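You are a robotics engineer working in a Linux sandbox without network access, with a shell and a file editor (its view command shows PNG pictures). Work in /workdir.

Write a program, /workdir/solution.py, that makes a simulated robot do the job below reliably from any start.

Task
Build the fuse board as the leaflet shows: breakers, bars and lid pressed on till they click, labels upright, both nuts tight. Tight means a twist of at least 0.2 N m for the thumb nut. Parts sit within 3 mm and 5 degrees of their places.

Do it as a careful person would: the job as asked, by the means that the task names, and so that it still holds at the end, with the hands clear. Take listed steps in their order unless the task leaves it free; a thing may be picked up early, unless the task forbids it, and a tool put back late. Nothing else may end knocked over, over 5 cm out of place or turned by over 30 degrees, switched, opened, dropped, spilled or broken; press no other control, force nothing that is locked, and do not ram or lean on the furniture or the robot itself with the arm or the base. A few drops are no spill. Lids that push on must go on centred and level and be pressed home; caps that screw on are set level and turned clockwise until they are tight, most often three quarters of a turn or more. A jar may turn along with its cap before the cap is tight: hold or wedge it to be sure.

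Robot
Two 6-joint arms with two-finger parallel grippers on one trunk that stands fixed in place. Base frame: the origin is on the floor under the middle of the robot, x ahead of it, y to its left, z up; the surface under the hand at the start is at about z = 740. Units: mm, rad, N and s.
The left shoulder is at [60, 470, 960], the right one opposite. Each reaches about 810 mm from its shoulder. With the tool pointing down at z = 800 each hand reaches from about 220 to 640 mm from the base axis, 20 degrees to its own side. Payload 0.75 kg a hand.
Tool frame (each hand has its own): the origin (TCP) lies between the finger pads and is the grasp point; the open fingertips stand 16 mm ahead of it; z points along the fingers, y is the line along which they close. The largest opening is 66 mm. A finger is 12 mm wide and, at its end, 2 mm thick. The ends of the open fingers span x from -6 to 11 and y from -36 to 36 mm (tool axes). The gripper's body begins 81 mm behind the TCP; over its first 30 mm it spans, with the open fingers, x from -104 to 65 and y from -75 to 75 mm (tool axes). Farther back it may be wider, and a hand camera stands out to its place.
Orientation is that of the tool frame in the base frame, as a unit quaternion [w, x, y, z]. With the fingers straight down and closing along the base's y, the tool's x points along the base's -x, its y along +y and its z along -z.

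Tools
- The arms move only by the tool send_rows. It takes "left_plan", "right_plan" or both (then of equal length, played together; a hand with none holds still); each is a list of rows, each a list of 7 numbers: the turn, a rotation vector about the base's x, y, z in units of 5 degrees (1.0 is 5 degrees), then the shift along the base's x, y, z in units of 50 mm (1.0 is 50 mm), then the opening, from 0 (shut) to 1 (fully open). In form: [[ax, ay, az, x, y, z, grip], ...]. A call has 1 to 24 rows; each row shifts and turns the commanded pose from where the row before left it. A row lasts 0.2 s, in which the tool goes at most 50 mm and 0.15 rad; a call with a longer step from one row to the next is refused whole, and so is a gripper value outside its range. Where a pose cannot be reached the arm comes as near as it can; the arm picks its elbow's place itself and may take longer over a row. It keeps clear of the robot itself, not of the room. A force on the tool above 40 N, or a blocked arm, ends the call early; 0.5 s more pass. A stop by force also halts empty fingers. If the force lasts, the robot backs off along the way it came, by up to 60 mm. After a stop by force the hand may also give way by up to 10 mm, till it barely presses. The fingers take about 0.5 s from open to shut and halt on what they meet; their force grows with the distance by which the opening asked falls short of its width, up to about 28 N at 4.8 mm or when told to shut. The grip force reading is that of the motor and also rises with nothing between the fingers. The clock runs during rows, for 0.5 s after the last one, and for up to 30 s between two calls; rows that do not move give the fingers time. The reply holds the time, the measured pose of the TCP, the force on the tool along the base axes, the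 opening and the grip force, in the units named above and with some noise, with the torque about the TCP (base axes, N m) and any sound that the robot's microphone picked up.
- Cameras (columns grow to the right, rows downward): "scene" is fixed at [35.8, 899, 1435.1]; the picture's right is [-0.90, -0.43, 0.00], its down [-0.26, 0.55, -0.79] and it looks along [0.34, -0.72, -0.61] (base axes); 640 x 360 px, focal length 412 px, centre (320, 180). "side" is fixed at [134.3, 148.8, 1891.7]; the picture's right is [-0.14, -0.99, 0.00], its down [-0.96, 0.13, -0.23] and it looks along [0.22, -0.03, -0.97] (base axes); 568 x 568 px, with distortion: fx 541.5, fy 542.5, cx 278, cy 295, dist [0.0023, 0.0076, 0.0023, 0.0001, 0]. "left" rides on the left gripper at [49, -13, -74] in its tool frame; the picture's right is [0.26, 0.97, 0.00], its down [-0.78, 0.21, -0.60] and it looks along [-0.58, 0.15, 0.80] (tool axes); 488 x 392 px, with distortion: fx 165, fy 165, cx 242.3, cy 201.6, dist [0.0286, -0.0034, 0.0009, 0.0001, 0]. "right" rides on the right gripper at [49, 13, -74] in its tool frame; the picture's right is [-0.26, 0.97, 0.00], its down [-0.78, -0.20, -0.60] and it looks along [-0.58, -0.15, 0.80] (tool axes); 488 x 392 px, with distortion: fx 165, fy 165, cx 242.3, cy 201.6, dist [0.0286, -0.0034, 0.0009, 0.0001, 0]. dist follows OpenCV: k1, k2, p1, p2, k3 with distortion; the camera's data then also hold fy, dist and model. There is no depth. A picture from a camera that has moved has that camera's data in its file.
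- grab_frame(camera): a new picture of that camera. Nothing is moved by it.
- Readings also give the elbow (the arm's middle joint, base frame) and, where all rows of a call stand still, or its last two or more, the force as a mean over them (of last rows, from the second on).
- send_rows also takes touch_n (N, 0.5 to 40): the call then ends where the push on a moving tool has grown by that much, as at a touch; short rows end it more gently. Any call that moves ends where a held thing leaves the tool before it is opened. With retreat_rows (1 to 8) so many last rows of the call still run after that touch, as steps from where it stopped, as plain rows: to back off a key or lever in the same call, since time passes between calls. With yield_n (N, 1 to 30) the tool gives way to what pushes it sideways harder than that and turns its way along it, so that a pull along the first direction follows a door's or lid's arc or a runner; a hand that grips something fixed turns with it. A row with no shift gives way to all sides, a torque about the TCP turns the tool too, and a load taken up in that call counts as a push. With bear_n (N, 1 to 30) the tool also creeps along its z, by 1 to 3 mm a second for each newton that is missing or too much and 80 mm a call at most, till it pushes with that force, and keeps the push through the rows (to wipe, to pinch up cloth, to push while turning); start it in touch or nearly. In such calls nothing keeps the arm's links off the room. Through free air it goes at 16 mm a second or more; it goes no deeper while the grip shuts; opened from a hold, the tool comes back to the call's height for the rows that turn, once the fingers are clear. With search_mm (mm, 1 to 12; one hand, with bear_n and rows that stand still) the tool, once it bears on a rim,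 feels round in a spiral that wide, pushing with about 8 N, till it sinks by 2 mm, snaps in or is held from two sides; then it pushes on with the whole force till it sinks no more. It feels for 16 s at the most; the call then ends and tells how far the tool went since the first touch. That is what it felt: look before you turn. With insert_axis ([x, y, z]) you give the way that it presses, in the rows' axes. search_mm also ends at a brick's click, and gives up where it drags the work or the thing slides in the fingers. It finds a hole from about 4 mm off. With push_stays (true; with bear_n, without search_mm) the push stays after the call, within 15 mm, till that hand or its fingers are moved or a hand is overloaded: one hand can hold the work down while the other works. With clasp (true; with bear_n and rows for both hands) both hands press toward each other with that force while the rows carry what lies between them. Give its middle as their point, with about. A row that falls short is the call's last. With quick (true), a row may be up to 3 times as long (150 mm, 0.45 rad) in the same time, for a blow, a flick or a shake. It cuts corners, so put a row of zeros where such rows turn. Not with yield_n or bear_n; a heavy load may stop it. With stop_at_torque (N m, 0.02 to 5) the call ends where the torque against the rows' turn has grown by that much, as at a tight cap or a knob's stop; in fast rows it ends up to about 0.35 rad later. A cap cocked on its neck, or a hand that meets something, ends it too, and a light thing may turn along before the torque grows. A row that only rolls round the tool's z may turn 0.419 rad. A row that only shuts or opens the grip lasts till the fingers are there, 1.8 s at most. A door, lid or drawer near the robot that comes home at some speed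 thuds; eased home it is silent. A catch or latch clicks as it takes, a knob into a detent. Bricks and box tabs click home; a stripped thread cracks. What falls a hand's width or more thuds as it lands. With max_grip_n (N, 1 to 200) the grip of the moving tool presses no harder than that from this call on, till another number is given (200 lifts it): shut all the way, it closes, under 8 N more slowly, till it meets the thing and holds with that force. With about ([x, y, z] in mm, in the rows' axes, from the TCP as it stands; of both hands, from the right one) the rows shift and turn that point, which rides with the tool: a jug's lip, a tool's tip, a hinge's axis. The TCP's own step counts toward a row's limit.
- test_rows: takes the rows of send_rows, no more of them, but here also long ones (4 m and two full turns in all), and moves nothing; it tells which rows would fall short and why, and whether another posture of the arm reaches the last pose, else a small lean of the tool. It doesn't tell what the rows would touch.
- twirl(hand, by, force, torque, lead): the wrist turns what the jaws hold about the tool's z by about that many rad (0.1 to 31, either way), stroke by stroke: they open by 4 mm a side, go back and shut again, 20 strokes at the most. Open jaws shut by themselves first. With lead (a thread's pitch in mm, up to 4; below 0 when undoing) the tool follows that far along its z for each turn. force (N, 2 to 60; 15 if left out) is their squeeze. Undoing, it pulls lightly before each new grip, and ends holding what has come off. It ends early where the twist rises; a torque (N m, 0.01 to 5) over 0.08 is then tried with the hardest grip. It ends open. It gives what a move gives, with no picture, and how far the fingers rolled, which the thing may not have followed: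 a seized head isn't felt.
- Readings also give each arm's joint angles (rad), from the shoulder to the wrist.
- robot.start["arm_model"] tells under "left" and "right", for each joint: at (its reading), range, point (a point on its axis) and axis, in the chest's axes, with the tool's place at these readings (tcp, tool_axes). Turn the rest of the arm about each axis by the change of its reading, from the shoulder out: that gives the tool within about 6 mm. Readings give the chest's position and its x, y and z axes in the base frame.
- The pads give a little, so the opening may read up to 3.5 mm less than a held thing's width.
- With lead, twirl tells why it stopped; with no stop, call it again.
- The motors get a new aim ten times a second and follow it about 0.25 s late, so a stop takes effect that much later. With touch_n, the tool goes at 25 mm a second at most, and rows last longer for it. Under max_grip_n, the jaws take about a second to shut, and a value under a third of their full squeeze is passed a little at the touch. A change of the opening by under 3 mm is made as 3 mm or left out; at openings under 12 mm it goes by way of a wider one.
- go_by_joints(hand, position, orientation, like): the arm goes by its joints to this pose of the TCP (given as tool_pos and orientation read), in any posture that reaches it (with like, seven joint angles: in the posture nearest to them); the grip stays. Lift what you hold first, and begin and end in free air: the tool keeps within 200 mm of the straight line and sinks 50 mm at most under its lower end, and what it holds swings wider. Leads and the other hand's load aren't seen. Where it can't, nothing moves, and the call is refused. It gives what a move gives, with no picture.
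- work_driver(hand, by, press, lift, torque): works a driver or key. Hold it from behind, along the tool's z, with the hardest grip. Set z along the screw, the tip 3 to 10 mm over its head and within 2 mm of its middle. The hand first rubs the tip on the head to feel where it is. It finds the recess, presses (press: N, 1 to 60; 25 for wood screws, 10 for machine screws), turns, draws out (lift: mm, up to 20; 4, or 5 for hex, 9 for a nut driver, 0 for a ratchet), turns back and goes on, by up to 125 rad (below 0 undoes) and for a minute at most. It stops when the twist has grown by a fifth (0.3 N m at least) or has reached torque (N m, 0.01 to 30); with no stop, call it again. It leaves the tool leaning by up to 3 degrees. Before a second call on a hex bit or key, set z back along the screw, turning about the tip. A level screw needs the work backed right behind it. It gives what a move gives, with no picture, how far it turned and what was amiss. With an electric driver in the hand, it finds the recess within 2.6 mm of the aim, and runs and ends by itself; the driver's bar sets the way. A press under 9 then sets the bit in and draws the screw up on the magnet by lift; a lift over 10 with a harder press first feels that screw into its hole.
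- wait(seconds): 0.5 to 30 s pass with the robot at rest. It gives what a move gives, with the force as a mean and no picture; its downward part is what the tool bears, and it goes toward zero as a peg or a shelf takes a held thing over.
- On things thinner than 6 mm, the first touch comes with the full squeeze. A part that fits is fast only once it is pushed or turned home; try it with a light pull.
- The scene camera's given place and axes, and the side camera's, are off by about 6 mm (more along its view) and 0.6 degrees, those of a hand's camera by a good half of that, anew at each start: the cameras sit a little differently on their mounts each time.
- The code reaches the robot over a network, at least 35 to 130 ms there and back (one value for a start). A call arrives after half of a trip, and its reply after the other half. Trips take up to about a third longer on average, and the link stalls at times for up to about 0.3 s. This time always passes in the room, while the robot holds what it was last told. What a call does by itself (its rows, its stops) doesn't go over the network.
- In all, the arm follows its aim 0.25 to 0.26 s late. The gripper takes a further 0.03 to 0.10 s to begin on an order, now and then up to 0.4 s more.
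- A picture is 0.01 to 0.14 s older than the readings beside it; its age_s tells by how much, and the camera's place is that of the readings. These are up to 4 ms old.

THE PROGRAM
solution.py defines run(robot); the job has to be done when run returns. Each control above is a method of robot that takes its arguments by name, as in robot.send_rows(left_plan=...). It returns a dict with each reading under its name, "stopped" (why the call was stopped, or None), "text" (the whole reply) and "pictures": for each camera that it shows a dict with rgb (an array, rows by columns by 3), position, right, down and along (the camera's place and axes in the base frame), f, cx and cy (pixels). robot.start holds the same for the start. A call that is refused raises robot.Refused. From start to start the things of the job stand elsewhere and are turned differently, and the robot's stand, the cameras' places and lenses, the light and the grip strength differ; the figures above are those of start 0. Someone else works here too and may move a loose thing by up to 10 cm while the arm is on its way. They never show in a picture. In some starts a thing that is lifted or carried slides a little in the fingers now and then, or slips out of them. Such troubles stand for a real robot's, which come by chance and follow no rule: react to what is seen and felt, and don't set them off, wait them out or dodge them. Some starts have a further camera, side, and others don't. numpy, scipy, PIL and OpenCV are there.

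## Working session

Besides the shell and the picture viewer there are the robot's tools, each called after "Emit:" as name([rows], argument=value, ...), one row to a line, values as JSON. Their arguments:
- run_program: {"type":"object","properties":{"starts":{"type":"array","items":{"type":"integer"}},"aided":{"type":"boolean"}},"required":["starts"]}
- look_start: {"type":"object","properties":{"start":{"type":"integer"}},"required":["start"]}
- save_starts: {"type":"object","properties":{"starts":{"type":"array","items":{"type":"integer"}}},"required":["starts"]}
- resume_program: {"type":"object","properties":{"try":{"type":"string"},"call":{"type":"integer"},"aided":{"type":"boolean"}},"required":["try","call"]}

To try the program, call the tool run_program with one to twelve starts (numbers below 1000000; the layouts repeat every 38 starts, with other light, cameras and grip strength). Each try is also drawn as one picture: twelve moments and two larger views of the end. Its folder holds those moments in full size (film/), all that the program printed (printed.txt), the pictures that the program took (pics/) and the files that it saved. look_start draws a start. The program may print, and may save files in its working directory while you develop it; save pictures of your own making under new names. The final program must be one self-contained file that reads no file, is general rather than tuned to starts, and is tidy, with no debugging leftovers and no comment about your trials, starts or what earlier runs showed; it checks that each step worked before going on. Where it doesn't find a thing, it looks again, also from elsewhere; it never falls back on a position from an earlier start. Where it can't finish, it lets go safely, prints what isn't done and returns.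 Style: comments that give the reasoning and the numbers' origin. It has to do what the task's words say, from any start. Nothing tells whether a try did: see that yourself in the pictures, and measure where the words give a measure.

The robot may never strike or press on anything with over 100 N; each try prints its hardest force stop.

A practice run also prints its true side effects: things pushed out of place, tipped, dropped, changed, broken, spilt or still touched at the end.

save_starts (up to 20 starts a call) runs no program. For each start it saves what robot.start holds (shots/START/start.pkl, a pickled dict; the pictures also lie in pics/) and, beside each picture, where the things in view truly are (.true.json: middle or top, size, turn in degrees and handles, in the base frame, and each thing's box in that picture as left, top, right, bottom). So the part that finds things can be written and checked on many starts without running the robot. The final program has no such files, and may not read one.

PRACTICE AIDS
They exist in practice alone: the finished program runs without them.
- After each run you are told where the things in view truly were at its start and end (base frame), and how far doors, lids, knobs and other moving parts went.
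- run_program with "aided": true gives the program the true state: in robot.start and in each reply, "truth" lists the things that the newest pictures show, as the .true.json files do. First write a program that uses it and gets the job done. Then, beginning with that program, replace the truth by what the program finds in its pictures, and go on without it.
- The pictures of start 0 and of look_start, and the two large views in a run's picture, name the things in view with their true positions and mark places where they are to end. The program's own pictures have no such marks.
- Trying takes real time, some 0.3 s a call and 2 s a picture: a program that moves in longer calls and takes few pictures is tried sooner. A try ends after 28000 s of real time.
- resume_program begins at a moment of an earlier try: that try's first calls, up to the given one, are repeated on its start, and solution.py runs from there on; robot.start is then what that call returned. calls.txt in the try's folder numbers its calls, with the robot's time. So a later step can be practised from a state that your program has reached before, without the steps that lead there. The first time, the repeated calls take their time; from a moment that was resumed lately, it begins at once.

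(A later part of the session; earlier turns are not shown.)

```bash
cd /workdir; cat src/70_job.py
```

```text
# ---------------------------------------------------------------- the job

# By kind, in mm over the seat: where it is lined up, where it can first catch on a rim, below which it is surely
# past that rim, and where the fingers must have room to let it go. Then whether it clicks.
Fit = collections.namedtuple('Fit', 'over entry inside loose clicks')
FITS = {'grommet': Fit(45, 23, 16, 2, False), 'comb': Fit(42, 8.3, 6, 3, False), 'sleeve': Fit(75, 53, 49, 2, False),
        'cover': Fit(45, 13, 6.5, 2, False), 'nut': Fit(35, 10.6, 9.3, 7, False), 'lid': Fit(36, 5.1, 8, 2, True),
        **{kind: Fit(34, 8.8, 6.5, 3, True) for kind in ('neutral', 'earth')},
        **{kind: Fit(85, 33.3, 28, 2, True) for kind in MODULES}}
# A module comes down this far aside, clear of its neighbour and of the comb's trough.
MODULE_ASIDE = np.array([2, -3, 0])
# Breakers click at about 20 N and bars at 25 N; the robot stops by itself at 40 N.
PUSHES = 12, 20, 27, 33, 39
# Shut on nothing, the jaws read less than this; the thinnest hold is 7 mm.
EMPTY = 3
# Twice the twist that the task asks for, since the arm feels it only to some tenths.
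TWIST = 0.4
# The places on the mat at which the first pictures are aimed, then those for a further search.
SURVEY = ([('right', x, y) for x, y in ((0, -400), (-200, -400), (-200, -180), (-40, -200))]
          + [('left', x, y) for x, y in ((-70, 60), (-200, 70), (-200, 330), (0, 330))])
BEAT = np.array([(x, y, 0) for x in (-220, -70, 80) for y in (-400, -250, -90, 70, 230, 390)], float)


def way_out(T):
    """As near to straight up as the open fingers can go without brushing what is between them."""
    return unit(Z - T[:3, 1] * T[2, 1])


class Job:
    def __init__(self, robot):
        self.robot, self.scene = robot, Scene(robot.start)
        self.belief, self.housing = self.scene.belief, self.scene.housing
        self.arms = {name: Arm(robot, self.scene, name) for name in self.scene.hands}
        self.parked, self.in_hand, self.sky = set(), None, None

    # ------------------------------------------------------------ moving about

    def park(self, arm):
        if arm.name not in self.parked:
            arm.travel(self.scene.base.T @ pose(DOWN, (300, -450 * arm.tool.side, 1030)), self.sky, OPEN)
            self.parked.add(arm.name)

    def use(self, name):
        """An arm to work with, once the other is out of its way."""
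        self.park(self.arms['left' if name == 'right' else 'right'])
        self.parked.discard(name)
        return self.arms[name]

    # ------------------------------------------------------------ looking

    def view_from(self, point, sight, charge, name=None):
        """Takes a hand, the named one if it can, to where a point lies at sight in its frame. Returns its arm."""
        planner = Planner(self.scene)
        wanted = [other == name if name else other not in self.parked for other in planner.names]
        name, T = planner.pointing(point, sight, OPEN, 0, charge - np.c_[wanted] * (20 if name else 2))
        arm = self.use(name)
        arm.travel(T, self.sky, OPEN)
        return arm

    def view_of(self, point, heading, name=None):
        """A view from 180 mm above, with the camera facing about that way."""
        return self.view_from(point, Z * 180, 3 * ATTITUDES[:, :2, 0] @ (np.cos(heading), np.sin(heading)), name)

    def view_aslant(self, point, name):
        """A close view between the open fingers, about 50 degrees off the vertical."""
        sight = np.array([-35, 0, 55])
        return self.view_from(point, sight, 25 * np.abs(ATTITUDES[:, 2] @ unit(sight) + 0.65), name)

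    def survey(self):
        scene, shots, evidence = self.scene, [], []
        for name, arm in self.arms.items():
            scene.see(arm.hand, self.robot.start['pictures'][name])
            arm.sync()
        self.sky = Room(scene.hazards + [Thing('clutter', np.eye(4))])
        for name, x, y in SURVEY:
            arm = self.view_of(np.array([x, y, 0]), 0, name)
            shots.append((arm.hand, self.robot.grab_frame(camera=arm.name)['pictures'][arm.name]))
            scene.see(*shots[-1])
        # The first pictures are fitted once more with all that the later ones taught about the arms.
        for shot in shots:
            view = scene.see(*shot).view
            view.freeze()
            evidence.append(Evidence(view))
        for arm in self.arms.values():
            arm.note(arm.reply)
        Search(scene, evidence).find(scene.parts)
        self.seek(scene.parts, np.array([80, -330, 0]), 3, evidence)

    def seek(self, parts, near, views, evidence=()):
        """Looks for lost parts from ever new places, beginning near a point."""
        evidence, near = list(evidence), near * (1, 1, 0)
        places = [near, near, *BEAT[np.argsort(norm(BEAT - near, axis=1))]]
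        for k, point in enumerate(places[:views]):
            if all(part.local is not None for part in parts):
                return
            try:
                view = self.view_of(point, 2.4 * k + dice.normal(0, 0.3)).look().view
            except Trouble:
                continue
            view.freeze()
            evidence.append(Evidence(view))
            if len(evidence) > 1:
                Search(self.scene, evidence[-4:], fallen=True).find(parts)

    def search(self, view, unknown):
        """A search in one view for some parts, with all other things in their places."""
        search = Search(self.scene, [Evidence(view)], fallen=True)
        search.explain([thing for thing in self.scene.things if thing not in unknown])
        return search

    def look(self, arm):
        """Takes a picture. Parts that are lost, or have gone from their places, are sought in it."""
        edges = arm.look()
        doubtful = [part for part in self.scene.loose if part is not self.in_hand
                    and edges.agreement(part)[1] < 0.25 * edges.agreement(part)[0] - 5]
        if doubtful or self.scene.lost:
            search = self.search(edges.view, doubtful)
            for part in doubtful:
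                if search.judge(part)[0] < 0:
                    part.lose()
            search.find(self.scene.lost, (0.55,))
        return edges

    def confirm(self, part, edges, *guesses):
        """Tells whether a picture shows a part about where it is thought to be, or at one of some other poses.
        If not, the part is sought in all of the picture."""
        search, T = self.search(edges.view, [part]), part.T
        if is_there(part, edges.agreement(part), 0.5) and search.judge(part)[0] > 0 and (search.likeliest(part) == T).all():
            return True
        part.lose()
        if any(search.judge(Thing(part.kind, guess))[0] > 0 and search.take(part, guess, 0.45) for guess in (T, *guesses)):
            return True
        search.find([part])
        return False

    def check_hold(self, arm):
        """Looks how the part now lies in the fingers. That it has slid far is believed only if it fits clearly better."""
        part, belief = arm.hand.held, self.belief
        if arm.hand.opening < EMPTY:
            raise Trouble(f'the {part.kind} is no longer in the hand')
        belief.loosen(part, spreads((0.7, 0.2, 0.7), (0.6, 1.2, 0.6)), PADS)
        edges = self.look(arm)
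        (shown, matched), before = edges.agreement(part), belief.memory()
        if matched < 0.65 * shown:
            belief.loosen(part, spreads((5, 1, 5), (4, 12, 4)), PADS)
            belief.seek(edges.view, self.scene.things, [part], 0.8)
            shown, again = belief.fit([edges.view], self.scene.things, [part])[0].agreement(part)
            if again < max(1.2 * matched + 3, 0.35 * shown):
                belief.recall(before)

    def touched(self, arm):
        """A push bends the arm in ways that its readings don't tell."""
        self.belief.loosen(arm.tool, np.repeat([0, 0.003], 6))

    # ------------------------------------------------------------ picking and placing

    def pick(self, leg):
        arm, part = self.use(leg.hand), leg.part
        part.local = leg.start
        T = part.T @ leg.grasp
        arm.travel(arm.above(T, Planner(self.scene, part).room, HOVER, way_out(T)), self.sky, OPEN)
        self.belief.loosen(part, spreads((2, 2, 0), (0, 0, 3)))
        if (not self.confirm(part, self.look(arm))
                or (np.abs(gap(T, part.T @ leg.grasp)) > spreads(10, 12)).any()):
            raise Trouble(f'the {part.kind} is not where it was')
        T, room = part.T @ leg.grasp, Planner(self.scene, part).room
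        leeway = room.leeway(T[None], np.array([min(leg.width + PLAY, OPEN)]))[0]
        # The spare room is shared between the fingers' insides and outsides.
        opening = min(leg.width + PLAY + (0, 2, 4, 7, 10)[leeway], OPEN)
        height = (arm.tool.T - T)[:3, 3] @ way_out(T)
        arm.line(shifted(T, way_out(T) * 0.75 * height), speed=10, grip=opening / OPEN)
        arm.line(T, speed=10)
        if norm(gap(arm.tool.T, T)[:3]) > 2:
            arm.line(T, speed=10)
        blocked = norm(gap(arm.tool.T, T)[:3]) > 4.5
        if not blocked:
            arm.jaws(0)
        # The pads give by up to 3.5 mm.
        if blocked or not -5 < arm.hand.opening - leg.width < 3:
            arm.jaws(opening)
            arm.line(arm.above(arm.tool.T, room, HOVER, way_out(T)))
            raise Trouble(f'the fingers missed the {part.kind}')
        # The jaws bring the part to their middle and square to the pads; along them it stays as it lay.
        planned, axis = leg.grasp @ pose(p=PADS), leg.grasp[:3, 1]
        shift, turn = gap(planned, inv(part.T) @ arm.tool.T @ pose(p=PADS)).reshape(2, 3)
        part.local = pose(p=PADS) @ inv(nudged(planned, np.r_[shift - axis * (axis @ shift), axis * (axis @ turn)]))
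        part.parent, arm.hand.held = arm.tool, part
        self.belief.admit(part, spreads((0.8, 0.4, 0.8), (0.6, 1, 0.6)), PADS)
        return arm, room

    def release(self, arm, room, spare):
        part = arm.hand.held
        arm.press(arm.tool.T, 0, rows=2, rest=0)
        T = part.T
        arm.jaws(arm.hand.opening + spare)
        part.local, part.parent, arm.hand.held = T, self.scene.bench, None
        self.belief.admit(part, spreads(1.5, 3))
        arm.line(arm.above(arm.tool.T, room, HOVER, way_out(arm.tool.T)), speed=16)

    def put(self, arm, spot, room):
        part = arm.hand.held
        arm.travel(arm.above(spot @ inv(part.local), room, 25), self.sky)
        self.check_hold(arm)
        if Planner(self.scene, part).room.headroom(place(spot, part.shape.skin), 0, 0) < -3:
            raise Trouble(f'the place for the {part.kind} is taken')
        arm.line(*shifted(spot, np.outer((15, -1.5), Z)) @ inv(part.local), speed=9, touch=True)
        if part.middle[2] - place(spot, part.shape.middle)[2] > 5:
            raise Trouble(f'something is under the {part.kind}')
        self.release(arm, room, PLAY + 4)
        part.local = room.settle(part.shape, SET_DOWN.get(part.kind, UPRIGHT), part.T[None])[0]
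        self.belief.admit(part, RESTING)

    def recover(self):
        """Frees the hands: a part that has fallen counts as lost, one that is still held is put down."""
        for h, arm in enumerate(self.arms.values()):
            for attempt in range(4):
                part = arm.hand.held
                if part is None:
                    break
                with contextlib.suppress(Trouble):
                    arm.jaws(0)
                    if arm.hand.opening < EMPTY:
                        part.lose()
                        arm.hand.held = None
                        break
                    planner, so_far = Planner(self.scene, part), np.where(np.arange(2) == h, 0, np.inf)[:, None]
                    grasp, width = inv(part.local)[None], np.array([arm.hand.opening])
                    self.put(arm, planner.any_spot(grasp, width, so_far, part.middle)[2], planner.room)

    def let_go(self, arm):
        """Lowers a part that could not be put down properly onto whatever is under it."""
        part = arm.hand.held
        if part:
            room = Planner(self.scene, part).room
            arm.line(shifted(arm.tool.T, -Z * room.headroom(place(part.T, part.shape.skin), 0, 0)), speed=9, touch=True)
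            self.release(arm, room, PLAY + 4)

    def make_room(self, part, seat):
        """Moves a loose part that keeps the fingers from this one or from its seat, or else just the nearest."""
        planner, fit = Planner(self.scene, part), FITS[part.kind]
        seats = shifted(seat.T, Z * fit.loose) @ ways_round(part.kind)
        poses, rise = (planner.starts(), HOVER) if planner.can_hold(seats, fit.over) else (seats, fit.over)
        point, freeing = place(poses[0], part.shape.middle), []
        others = sorted((other for other in self.scene.loose if other is not part),
                        key=lambda other: other.shape.outside(place(inv(other.T), point)[None])[0])[:5]
        for other in others:
            T, other.local = other.local, None
            freeing += [other] * int(Planner(self.scene, part).can_hold(poses, rise))
            other.local = T
        for other in freeing + others * (poses is not seats):
            with contextlib.suppress(Trouble):
                leg = Planner(self.scene, other).leg_aside(point)
                break
        else:
            raise Trouble(f'no hand can bring the {part.kind} to its seat')
        self.in_hand = leg.part
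        try:
            arm, room = self.pick(leg)
            self.put(arm, leg.goal, room)
        finally:
            self.in_hand = part

    # ------------------------------------------------------------ seating

    def push(self, arm, T):
        """Presses down at T, ever harder, till it clicks or the hand has slid past it. Tells whether it clicked."""
        clicks = arm.clicks
        try:
            for force in PUSHES:
                height = (arm.tool.T - T)[2, 3]
                if arm.clicks > clicks or height < -4 or arm.load > 33:
                    break
                arm.press(shifted(T, Z * height), force)
        except Trouble as trouble:
            if 'force' not in str(trouble):
                raise
        self.touched(arm)
        return arm.clicks > clicks

    def insert(self, arm, seat, room):
        """Brings the held part into its seat and lets it go. Tells whether it clicked."""
        part, clicks, aim = arm.hand.held, arm.clicks, np.zeros(3)
        fit, aside = FITS[part.kind], MODULE_ASIDE * (part.kind in MODULES)

        def off():
            return (part.T - seat.T)[:3, 3]

        def at(height, shift=0):
            # To turn the wrist for an error that moves no corner by 0.6 mm would do more harm than good.
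            near = norm(gap(part.T, seat.T)[3:]) * part.shape.radius < 0.6
            return pose((part if near else seat).T[:3, :3], seat.T[:3, 3] + Z * height + shift) @ inv(part.local)

        # The arm is too soft to slide a part about on a rim, so one that catches is lifted and tried again.
        for attempt in range(14):
            if attempt and arm.in_step:
                arm.line(shifted(arm.tool.T, Z * (fit.entry + 9 - off()[2])), at(fit.entry + 11, aside + aim), speed=12)
            else:
                arm.travel(at(fit.over, 1.5 * aside), self.sky)
                self.check_hold(arm)
                arm.line(at(fit.over - 6, aside), at(fit.entry + 9, aside + aim), speed=12)
            self.check_hold(arm)
            arm.line(at(fit.entry + 5, aside + aim), speed=4)
            if norm((off() - aside - aim)[:2]) > 1.1:
                arm.line(at(fit.entry + 3, aside + aim), speed=4)
            arm.line(at(fit.entry + 1, aside + aim), at(max(fit.entry - 10, -1), aside + aim), speed=4, touch=True)
            # A caught part slides a little. The next try starts half that way back, and further out on a spiral.
            spiral = spin(2, 2.4 * attempt) @ X * 0.45 * np.sqrt(attempt + 1)
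            aim = spiral + np.clip(aside + aim - off(), -3, 3) * (0.5, 0.5, 0)
            if off()[2] < fit.inside:
                # A module would click anywhere along the rail, so it goes down till its place there is right.
                for _ in range(4 if part.kind in MODULES else int(fit.entry > 12)):
                    arm.line(at(max(fit.entry - 14, 1)), at(-1), speed=6, touch=True)
                    if abs(off()[1]) < 1.5:
                        break
                if fit.clicks and off()[2] < 9 and (arm.clicks > clicks or self.push(arm, at(0))):
                    break
                if not fit.clicks and off()[2] > 2:
                    arm.press(shifted(at(0), Z * off()[2]), 5)
                if part.shape.radius > 25:
                    # With one end caught, a long part turns in the fingers, which then go down as if it were in.
                    self.touched(arm)
                    self.check_hold(arm)
                if off()[2] < fit.loose + 3 and norm(gap(part.T, seat.T)[3:5]) * part.shape.radius < 2.5:
                    break
            self.touched(arm)
        else:
            raise Trouble(f'the {part.kind} does not go into its seat')
        self.release(arm, room, PLAY + 1)
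        return arm.clicks > clicks

    def thumb(self, part):
        """Presses a part that lies in its seat with the shut fingertips. Returns the arm and whether it clicked."""
        top = (4, 0, NOSE_TOP) if part.kind in MODULES else (0, 0, 2 * part.shape.middle[2])
        planner = Planner(self.scene)
        name, T = planner.pointing(place(part.T, top) + Z * 5, FINGERTIP, 0, 30, 0)
        arm, grasp = self.use(name), inv(part.T) @ shifted(T, -Z * 5)
        arm.travel(arm.above(T, planner.room, 20), self.sky, 0)
        self.look(arm)
        arm.line(shifted(part.T @ grasp, Z * 12), part.T @ grasp, speed=7, touch=True)
        clicked = self.push(arm, shifted(part.T @ grasp, -Z * 5))
        arm.press(arm.tool.T, 0, rows=2, rest=0)
        arm.line(arm.above(arm.tool.T, planner.room, HOVER), speed=16)
        self.belief.loosen(part, spreads((0.5, 0.5, 3), 2))
        return arm, clicked

    def misfit(self, part, seat):
        """How far a part is from its seat: across and upward in mm, and in degrees."""
        shift = part.middle - place(seat.T, part.shape.middle)
        if part.kind in ROUND:
            return norm(shift[:2]), shift[2], np.arccos(min(abs(part.T[2, 2]), 1)) / DEG
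        return norm(shift[:2]), shift[2], min(norm(gap(T, part.T)[3:]) for T in seat.T @ ways_round(part.kind)) / DEG

    def lies_in(self, arm, part, seat):
        """Looks whether a part that was let go is over its seat and below the rim."""
        self.confirm(part, self.look(arm), seat.T)
        if part.local is None:
            raise Trouble(f'the {part.kind} is not to be seen at its seat')
        if part.kind != 'nut' and self.misfit(part, seat)[1] > 1:
            # A picture from above tells little of heights.
            self.belief.loosen(part, spreads((0, 0, 1.5), 0))
            self.look(self.view_aslant(part.middle, arm.name))
        across, up, turn = self.misfit(part, seat)
        return across < 3 and turn < 8 and up < max(FITS[part.kind].inside, FITS[part.kind].loose + 4)

    def screw(self, nut, seat):
        """Turns a nut down in bouts of about two turns, with a look between them, till it is tight."""
        planner, stops, idle = Planner(self.scene, nut), 0, 0
        name, poses = planner.strokes(seat.T)
        arm, poses = self.use(name), inv(seat.T) @ poses
        turns = (len(poses) - 1) * 5 / 360
        arm.travel(arm.above(nut.T @ poses[0], planner.room, 25), self.sky, NUT_OPENING)
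        lowest = np.inf
        for bout in range(9):
            self.belief.loosen(nut, spreads((0.3, 0.3, 1.5), 0.5))
            self.look(arm)
            up = self.misfit(nut, seat)[1]
            idle, lowest = idle + 1 if up > lowest - 0.5 else 0, min(lowest, up)
            # It is tight when the twist has stopped it twice down on the cover, or the pads only slip there.
            if up < 1.5 and (stops > 1 or idle > 2):
                return
            if idle > 2:
                break
            stroke = shifted(seat.T @ poses, Z * max(up, 0))
            if bout:
                arm.line(*shifted(stroke[:0:-3], Z * 25), speed=48)
            arm.line(shifted(stroke[0], Z * 15), stroke[0], speed=12)
            try:
                for k in range(1 if stops else int(np.ceil(2 / turns))):
                    if k:
                        arm.follow(arm.tool.joints(stroke[::-1]), 48, rest=0)
                    arm.jaws(0)
                    if abs(arm.hand.opening - 25) > 3:
                        raise Trouble('the fingers missed the nut')
                    # The thread's pitch is 1 mm.
                    up = max(up - turns, 0)
                    stroke = shifted(seat.T @ poses, Z * up)
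                    if not arm.twist(stroke, TWIST):
                        stops += 1
                        break
                    stops = 0
                    arm.jaws(NUT_OPENING)
            finally:
                arm.jaws(NUT_OPENING)
                arm.line(shifted(arm.tool.T, Z * 28), speed=14)
            if not arm.in_step:
                arm.sync()
            nut.local = shifted(seat.T, Z * up)
        raise Trouble('the nut does not go down')

    def finish(self, arm, part, seat, clicked):
        """Checks a part that was let go at its seat, and does what is left to do. Tells whether it is home."""
        if not clicked and not self.lies_in(arm, part, seat):
            return False
        if FITS[part.kind].clicks:
            if not clicked:
                arm, clicked = self.thumb(part)
            if not clicked:
                self.lies_in(arm, part, seat)
            return clicked
        if part.kind == 'nut':
            part.local = shifted(seat.T, Z * self.misfit(part, seat)[1])
            self.screw(part, seat)
        across, up, turn = self.misfit(part, seat)
        if part.kind == 'grommet' and 1.8 < up < 5:
            # Only its underside has a groove, 3 mm deep. So it stands on its head.
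            part.local = part.T @ overturned('grommet')
        return across < 3 and up <= (1.8 if part.kind == 'grommet' else 2.5) and turn < 5

    # ------------------------------------------------------------ the steps

    def plan(self, parts, seat):
        fit = FITS[parts[0].kind]
        for skews in SKEWS:
            leg = min((Planner(self.scene, part).first_leg(shifted(seat.T, Z * fit.loose), fit.over, skews)
                       for part in parts), key=lambda leg: leg.cost)
            if np.isfinite(leg.cost):
                break
        return leg

    def advance(self, kind, seat):
        """Takes a part of this kind one leg further. Tells whether it is then home."""
        parts = [self.in_hand] if self.in_hand else [p for p in self.scene.parts if p.kind == kind and p.seat is None]
        if all(part.local is None for part in parts):
            self.seek(parts[:1], np.zeros(3) if parts[0].last is None else parts[0].last, len(BEAT) + 2)
        parts = [part for part in parts if part.local is not None]
        if not parts:
            raise Trouble(f'no {kind} is to be seen')
        leg = self.plan(parts, seat)
        if not np.isfinite(leg.cost):
            self.make_room(leg.part, seat)
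            return False
        part = self.in_hand = leg.part
        # Unless this leg works, another grasp is liked better next time.
        part.failed.append((leg.hand, leg.grasp))
        arm, room = self.pick(leg)
        if not leg.last:
            self.put(arm, leg.goal, room)
            part.failed.pop()
            return False
        seat = Frame(min(seat.local @ ways_round(kind), key=lambda T: norm(gap(T, leg.goal)[3:])), self.housing)
        if not self.finish(arm, part, seat, self.insert(arm, seat, room)):
            return False
        part.local, part.parent, part.seat = seat.local, self.housing, seat
        self.belief.admit(part, spreads((0.5, 1, 0.5), 0.5))
        return True

    def mount(self, kind, seat):
        self.in_hand = None
        for _ in range(16):
            try:
                if self.advance(kind, seat):
                    return True
            except Trouble as trouble:
                print(f'{kind}: {trouble}')
                self.recover()
        return False

    def build(self):
        left = list(SEATS)
        try:
            self.survey()
            while left and self.mount(left[0][0], Frame(left[0][1], self.housing)):
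                left.pop(0)
        except Trouble as trouble:
            print(trouble)
        for arm in self.arms.values():
            with contextlib.suppress(Trouble):
                self.let_go(arm)
                self.park(arm)
        print('Not done: ' + ', '.join(kind for kind, _ in left) if left else 'The fuse board is built.')


def run(robot):
    Job(robot).build()
```

```bash
cd /workdir; cat src/10_base.py src/20_shape.py src/25_parts.py
```

```text
import collections
import contextlib
import functools
import itertools
import re

import cv2
import numpy as np
from scipy.spatial import ConvexHull
from scipy.spatial.transform import Rotation

X, Y, Z = np.eye(3)
DEG = np.pi / 180
norm = np.linalg.norm
dice = np.random.default_rng(0)


# ---------------------------------------------------------------- poses

def rot(vector):
    """Matrix of a rotation vector, or matrices of several."""
    vector = np.asarray(vector, float)
    return cv2.Rodrigues(vector)[0] if vector.ndim == 1 else Rotation.from_rotvec(vector).as_matrix()


def turn_of(R):
    """Rotation vector of a matrix, or of the matrix in a pose."""
    return Rotation.from_matrix(R[..., :3, :3]).as_rotvec()


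def pose(R=np.eye(3), p=(0, 0, 0)):
    """A pose as a 4 x 4 matrix. This and the functions below also take stacks of poses."""
    T = np.zeros(np.broadcast_shapes(np.shape(R)[:-2], np.shape(p)[:-1]) + (4, 4))
    T[..., :3, :3], T[..., :3, 3], T[..., 3, 3] = R, p, 1
    return T


def inv(T):
    R = T[..., :3, :3].swapaxes(-1, -2)
    return pose(R, -(R @ T[..., :3, 3:])[..., 0])


def place(T, points):
    """Points carried by a pose."""
    shift = T[:3, 3] if T.ndim == 2 else T[:, None, :3, 3] if np.ndim(points) > 1 else T[:, :3, 3]
    return points @ T[..., :3, :3].swapaxes(-1, -2) + shift


def nudged(T, step):
    """A pose shifted by step[:3] and turned about its own origin by step[3:], in the outer frame's axes."""
    return pose(rot(step[..., 3:]) @ T[..., :3, :3], T[..., :3, 3] + step[..., :3])


def shifted(T, shift):
    return pose(T[..., :3, :3], T[..., :3, 3] + shift)


def gap(A, B):
    """The step that nudges A into B."""
    return np.r_[B[:3, 3] - A[:3, 3], turn_of(B[:3, :3] @ A[:3, :3].T)]


def unit(v):
    return v / np.maximum(norm(v, axis=-1, keepdims=True), 1e-9)


def dot(a, b):
    return np.einsum('...i,...i', a, b)


def spreads(shift, degrees):
    """Six standard deviations of a pose, from one or three in mm and one or three in degrees."""
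    return np.r_[np.broadcast_to(shift, 3), np.broadcast_to(degrees, 3) * DEG]


def climb(score, starts, spread, rounds, keep=12, brood=40, settle=lambda poses: poses):
    """Random search for the poses that score best: the leaders breed in ever smaller steps. Best first."""
    poses, marks = starts, score(starts)
    for k in range(rounds):
        leaders = np.argsort(-marks)[:keep]
        parents = np.repeat(poses[leaders], brood, 0)
        young = settle(nudged(parents, dice.normal(size=(len(parents), 6)) * spread * 0.65 ** k))
        poses, marks = np.vstack([poses[leaders], young]), np.r_[marks[leaders], score(young)]
    return poses[np.argsort(-marks)]


# ---------------------------------------------------------------- shapes

# Colours (RGB) of faces that look up, in a picture whose colour cast has been taken out.
PAINT = {
    'none': (120, 120, 120), 'mat': (77, 107, 93), 'wood': (175, 145, 108), 'white': (205, 206, 208),
    'black': (42, 42, 41), 'red': (188, 60, 55), 'yellow': (235, 210, 68), 'orange': (208, 124, 58),
    'blue': (68, 108, 190), 'green': (72, 155, 92), 'grey': (140, 147, 157), 'copper': (180, 115, 66),
    'brass': (170, 136, 42), 'steel': (160, 162, 165), 'smoke': (81, 94, 84), 'hole': (14, 14, 14),
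    'mirror': (130, 130, 60),
}
COLOUR = {name: k for k, name in enumerate(PAINT)}
RGB = np.array(list(PAINT.values()), np.float32)
MOST_FACES = 14


def box(xs, ys, zs, colour, solid=True):
    """A box by its spans; a lone number is a width about zero. What isn't solid is only print on a face."""
    spans = [(-s / 2, s / 2) if np.isscalar(s) else s for s in (xs, ys, zs)]
    return np.array(list(itertools.product(*spans)), float), colour, solid


def rod(a, b, across, span, colour, axis=2, solid=True):
    """A cylinder along an axis as a prism of 12 sides, whose flats and corners miss the circle alike."""
    angle = np.arange(12) * np.pi / 6
    ring = np.c_[np.cos(angle), np.sin(angle)] * across / 2 * 1.017 + (a, b)
    return np.vstack([np.insert(ring, axis, end, 1) for end in span]), colour, solid


class Shape:
    """A union of convex pieces, with points along its edges, which are what is sought in pictures."""

    def __init__(self, pieces, step=2.5):
        self.corners = [corners for corners, _, _ in pieces]
        self.colour = np.array([COLOUR[colour] for _, colour, _ in pieces])
        self.solid = np.array([solid for _, _, solid in pieces])
        self.step = step
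        self.faces = [self.faces_of(corners) for corners in self.corners]
        self.count = np.array([len(faces) for faces in self.faces])
        self.planes = np.array([np.resize(faces, (MOST_FACES, 4)) for faces in self.faces], np.float32)
        spans = [np.c_[corners.min(0), corners.max(0)] for corners in self.corners]
        self.boxes = np.array([list(itertools.product(*span)) for span in spans])
        everything = np.vstack([c for c, solid in zip(self.corners, self.solid) if solid])
        self.hull = everything[ConvexHull(everything).vertices]
        self.middle = (everything.min(0) + everything.max(0)) / 2
        self.radius = norm(self.hull - self.middle, axis=1).max()
        self.sample_edges()
        self.sample_faces()
        self.skin = np.vstack([self.hull, self.points[::max(1, len(self.points) // 90)]])

    @staticmethod
    def faces_of(corners):
        planes = ConvexHull(corners).equations
        return planes[np.unique(planes.round(4) + 0.0, axis=0, return_index=True)[1]]

    def heights(self, points):
        """How far each point lies outside each piece, by its nearest face; below zero it is inside."""
        flat = self.planes.reshape(-1, 4)
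        return (points @ flat[:, :3].T + flat[:, 3]).reshape(-1, *self.planes.shape[:2]).max(2)

    def outside(self, points):
        """How far each point is from the shape, at least."""
        return self.heights(points)[:, self.solid].min(1)

    def colour_at(self, points):
        """Colour of the last piece that holds each point, or -1."""
        inside = self.heights(points) < 0
        last = inside.shape[1] - 1 - inside[:, ::-1].argmax(1)
        return np.where(inside.any(1), self.colour[last], -1)

    def sample_edges(self):
        rows, first = [], 0
        for corners, faces in zip(self.corners, self.faces):
            touching = np.abs(corners @ faces[:, :3].T + faces[:, 3]) < 1e-3
            for f, g in itertools.combinations(range(len(faces)), 2):
                ends = np.flatnonzero(touching[:, f] & touching[:, g])
                if len(ends) == 2:
                    length = norm(corners[ends[0]] - corners[ends[1]])
                    n = int(length / self.step + 0.8) if length < 1 else max(1, round(length / self.step))
                    rows += [(*(ends + first), (k + .5) / n, length / n, *faces[f, :3], *faces[g, :3])
                             for k in range(n)]
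            first += len(corners)
        rows = np.array(rows)
        corners = np.vstack(self.corners)
        a, b = corners[rows[:, 0].astype(int)], corners[rows[:, 1].astype(int)]
        points, n1, n2 = a + (b - a) * rows[:, 2:3], rows[:, 4:7], rows[:, 7:10]
        # The four quarters round an edge tell a true edge from a buried one or a seam in a plain face.
        own, one, two, out = (self.colour_at(points + 0.03 * (s * n1 + t * n2))
                              for s, t in ((-1, -1), (1, -1), (-1, 1), (1, 1)))
        buried = (one >= 0) & (two >= 0) & (out >= 0)
        seam = (out < 0) & (((one == own) & (two < 0)) | ((two == own) & (one < 0)))
        smooth = dot(n1, n2) > 0.8
        keep = ~buried & (~seam | smooth)
        keep &= np.isin(np.arange(len(rows)), np.unique(points.round(2), axis=0, return_index=True)[1])
        self.recipe = rows[keep, :3]
        self.points, self.along, self.lengths = points[keep], unit(b - a)[keep], rows[keep, 3]
        self.n1, self.n2, self.smooth = n1[keep], n2[keep], smooth[keep]
        self.hollow = (out >= 0)[keep]

    def sample_faces(self, wanted=170):
        """Spots on the outside, each with its normal, its colour and the area that it stands for."""
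        hulls = [ConvexHull(corners) for corners in self.corners]
        triangles = np.vstack([hull.points[hull.simplices] for hull in hulls])
        normals = np.vstack([hull.equations[:, :3] for hull in hulls])
        areas = norm(np.cross(triangles[:, 1] - triangles[:, 0], triangles[:, 2] - triangles[:, 0]), axis=1) / 2
        # Small pieces, which tell a part's way round, get more than their share of spots.
        share = np.sqrt(areas) / np.sqrt(areas).sum()
        chosen = np.searchsorted(np.cumsum(share), (np.arange(wanted) + 0.5) / wanted)
        spots = np.einsum('kj,kji->ki', dice.dirichlet((2, 2, 2), wanted), triangles[chosen])
        outside = self.colour_at(spots + 0.05 * normals[chosen]) < 0
        chosen, self.spots = chosen[outside], spots[outside]
        self.facing, self.areas = normals[chosen], (areas / share / wanted)[chosen]
        self.tints = self.colour_at(self.spots - 0.01 * self.facing)


# ---------------------------------------------------------------- the things of the job
# All places are given in the housing's frame: its origin is in the middle of the housing's underside, on the
# mat; x points away from the robot, y to its left. A part's own frame is that of its seat, with the origin in
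# the middle of its underside. The sizes (mm) were measured by fitting these shapes to hand camera pictures.

FLOOR, WALL_TOP, SILL, BOSS_TOP, STUD_TOP = 4, 28, 8, 20, 73
STUDS, NOTCHES, SOCKETS = (122, -122), (70, 0, -70), (48, -48)
NOTCH_X, SOCKET_X, TROUGH_X, TROUGH_FLOOR = -85.3, 63.7, -50.4, 29
MAT = (-232, 106.6), (-404, 463), (-8, 0)
TABLE = (-271, 420), (-566, 640), (-38, -8)
NOSE_TOP, COVER_TOP, FIN_X, NUT_HEIGHT = 67.3, 34.4, 54.8, 16


def both(span):
    return span, (-span[1], -span[0])


def fence(xs, ys, zs, thick, colour):
    """Four walls whose outsides span xs and ys."""
    return [box((xs[0], xs[0] + thick), ys, zs, colour), box((xs[1] - thick, xs[1]), ys, zs, colour),
            box(xs, (ys[0], ys[0] + thick), zs, colour), box(xs, (ys[1] - thick, ys[1]), zs, colour)]


def housing_pieces():
    front, ends = (-87, -83.7), [140] + [y + side for y in NOTCHES for side in (11.6, -11.6)] + [-140]
    trough = (TROUGH_X - 8.6, TROUGH_X + 8.6), (-85.7, 85.7)
    pieces = [box(174, 280, (0, FLOOR), 'white'), box((83.7, 87), 280, (0, WALL_TOP), 'white'),
              box(front, 280, (0, SILL), 'white'), box(35.6, 180.8, (FLOOR, 11.4), 'steel'),
              box(*trough, (FLOOR, TROUGH_FLOOR), 'white'), *fence(*trough, (TROUGH_FLOOR, 37.3), 2.5, 'white')]
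    pieces += [box(front, ends[k:k + 2], (0, WALL_TOP), 'white') for k in (0, 2, 4, 6)]
    pieces += [box(174, ys, (0, WALL_TOP), 'white') for ys in both((136.7, 140))]
    pieces += [box(39.2, ys, (FLOOR, 21.2), 'black') for ys in both((90.4, 97.6))]
    for y in STUDS:
        pieces += [rod(0, y, 18, (FLOOR, BOSS_TOP), 'white'), rod(0, y, 6, (BOSS_TOP, STUD_TOP), 'white')]
    for y, colour in zip(SOCKETS, ('blue', 'green')):
        pieces += fence((SOCKET_X - 10, SOCKET_X + 10), (y - 31, y + 31), (FLOOR, 12.8), 2, colour)
    return pieces


def module_pieces(slots, colour):
    """A module for the rail, whose slots are 18 mm apart. Its label is on the far side, its lever on the near."""
    width = 18 * slots - 1.5
    pieces = [box(80.7, width, (7.4, 47.3), 'white'), box(44.2, width, (47.3, NOSE_TOP), colour)]
    pieces += [box(xs, width, (0, 7.4), 'white') for xs in both((18.3, 40.35))]
    if colour != 'grey':
        pieces += [box((-13.4, -6.4), width - 4, (NOSE_TOP, 75.7), 'black'),
                   box((7.9, 18.3), width - 0.3, (NOSE_TOP, NOSE_TOP + 0.1), 'white', solid=False)]
    return pieces


def bar_pieces(colour):
    return [box(13.4, 55.5, (0, 26.4), colour), box(7.8, 52, (26.4, 33.4), 'brass')]


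def cover_pieces():
    plate = (COVER_TOP - 2.5, COVER_TOP)
    pieces = [box(174, ys, plate, 'white') for ys in both((90.3, 139.8))]
    pieces += [box(xs, 279.6, plate, 'white') for xs in both((23.3, 87))]
    pieces += fence((-87, 87), (-139.8, 139.8), (0, COVER_TOP), 3, 'white')
    pieces += fence((-25.8, 25.8), (-92.8, 92.8), (COVER_TOP, 39.5), 2.5, 'white')
    pieces += [box(xs, 61.7, (COVER_TOP, 47.6), 'white') for xs in both((FIN_X - 4.2, FIN_X + 4.2))]
    return pieces + [rod(0, y, 7.4, (COVER_TOP - 1, COVER_TOP + 0.1), 'hole', solid=False) for y in STUDS]


def comb_pieces():
    copper = (22.6, 23.8)
    return ([box(9.8, 163, (0, 22.6), 'white'), box(8, 161, copper, 'copper')]
            + [box((4, 21.1), (y - 3.6, y + 3.6), copper, 'copper') for y in range(-63, 64, 18)])


def leaflet_pieces():
    """Room, in steps, for an A3 card that leans back by 30 degrees; the origin is in the middle of its foot."""
    return [box((10 * k, 200), 480, (0, 17 * (k + 1)), 'white') for k in range(15)]


def finger_pieces(side):
    """A finger in the tool's frame, with y counted from its pad."""
    def slab(*levels):
        return np.array([(x, side * y, z) for xs, ys, z in levels for x in xs for y in ys], float), 'black', True
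    waist = (-20.7, 17.8), (5, 23.1), -35
    return ([slab(((-2.35, 7.55), (0, 1.4), 15.75), waist)],
            [slab(waist, ((-28.5, 18), (6.5, 24), -57)), box(41, (7 * side, 24.5 * side), (-85, -56), 'black'),
             rod(17, -48, 22, (3.5 * side, 25.5 * side), 'black', axis=1)])


MODULES = {'main': (2, 'red'), 'trip': (2, 'yellow'), 'orange': (1, 'orange'), 'blue': (1, 'blue'),
           'green': (1, 'green'), 'blank': (1, 'grey')}
SHAPES = {
    'housing': Shape(housing_pieces(), 3.5), 'leaflet': Shape(leaflet_pieces(), 100),
    'mat': Shape([box(*MAT, 'mat')], 8), 'table': Shape([box(*TABLE, 'wood')], 10),
    **{kind: Shape(module_pieces(*sort), 2) for kind, sort in MODULES.items()},
    'neutral': Shape(bar_pieces('blue'), 2), 'earth': Shape(bar_pieces('green'), 2),
    'grommet': Shape([box(xs, 28.5, (0, 22.4), 'black') for xs in both((2.4, 6.3))]
                     + [box(4.8, 22, (3, 22.4), 'black')], 1.5),
    'sleeve': Shape([rod(0, 0, 15.8, (0, 39.8), 'black'), rod(0, 0, 9.3, (-0.1, 39.9), 'hole', solid=False)], 1.5),
    'nut': Shape([rod(0, 0, 25.3, (0, NUT_HEIGHT), 'mirror'),
                  rod(0, 0, 25.1, (-0.1, NUT_HEIGHT + 0.1), 'brass', solid=False),
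                  rod(0, 0, 5.6, (-0.2, NUT_HEIGHT + 0.2), 'hole', solid=False)], 1.5),
    'comb': Shape(comb_pieces(), 2.5), 'cover': Shape(cover_pieces(), 4),
    'lid': Shape([box(57.3, 191.2, (0, 24), 'smoke')], 4),
    # The robot keeps its hands some 25 mm off its trunk, whose top is at z = 833.
    'trunk': Shape([box((-300, 208), 1240, (0, 862), 'black')], 200),
    'clutter': Shape([box(1000, 1500, (0, 90), 'black')], 200),
    'palm': Shape([box(46, 150, (-111, -81), 'black')], 20),
    **{('blade', side): Shape(finger_pieces(side)[0], 2) for side in (1, -1)},
    **{('knuckle', side): Shape(finger_pieces(side)[1], 20) for side in (1, -1)},
}


def slot(first, slots=1):
    """The seat of a module on the rail, whose slots are counted from the left."""
    return pose(p=(0, 81 - 18 * (first - 1) - 9 * (slots - 1), FLOOR))


# The leaflet's steps in their order: each part with its seat.
SEATS = [*[('grommet', pose(p=(NOTCH_X, y, SILL - 3))) for y in NOTCHES],
         *[(kind, pose(p=(SOCKET_X, y, FLOOR))) for kind, y in zip(('neutral', 'earth'), SOCKETS)],
         ('main', slot(1, 2)), ('trip', slot(3, 2)), ('orange', slot(5)), ('blue', slot(6)), ('blue', slot(7)),
         ('green', slot(8)), ('green', slot(9)), ('blank', slot(10)), ('comb', pose(p=(TROUGH_X, 0, TROUGH_FLOOR))),
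         *[('sleeve', pose(p=(0, y, BOSS_TOP))) for y in STUDS], ('cover', pose(p=(0, 0, WALL_TOP))),
         *[('nut', pose(p=(0, y, WALL_TOP + COVER_TOP))) for y in STUDS], ('lid', pose(p=(0, 0, WALL_TOP + COVER_TOP)))]
```

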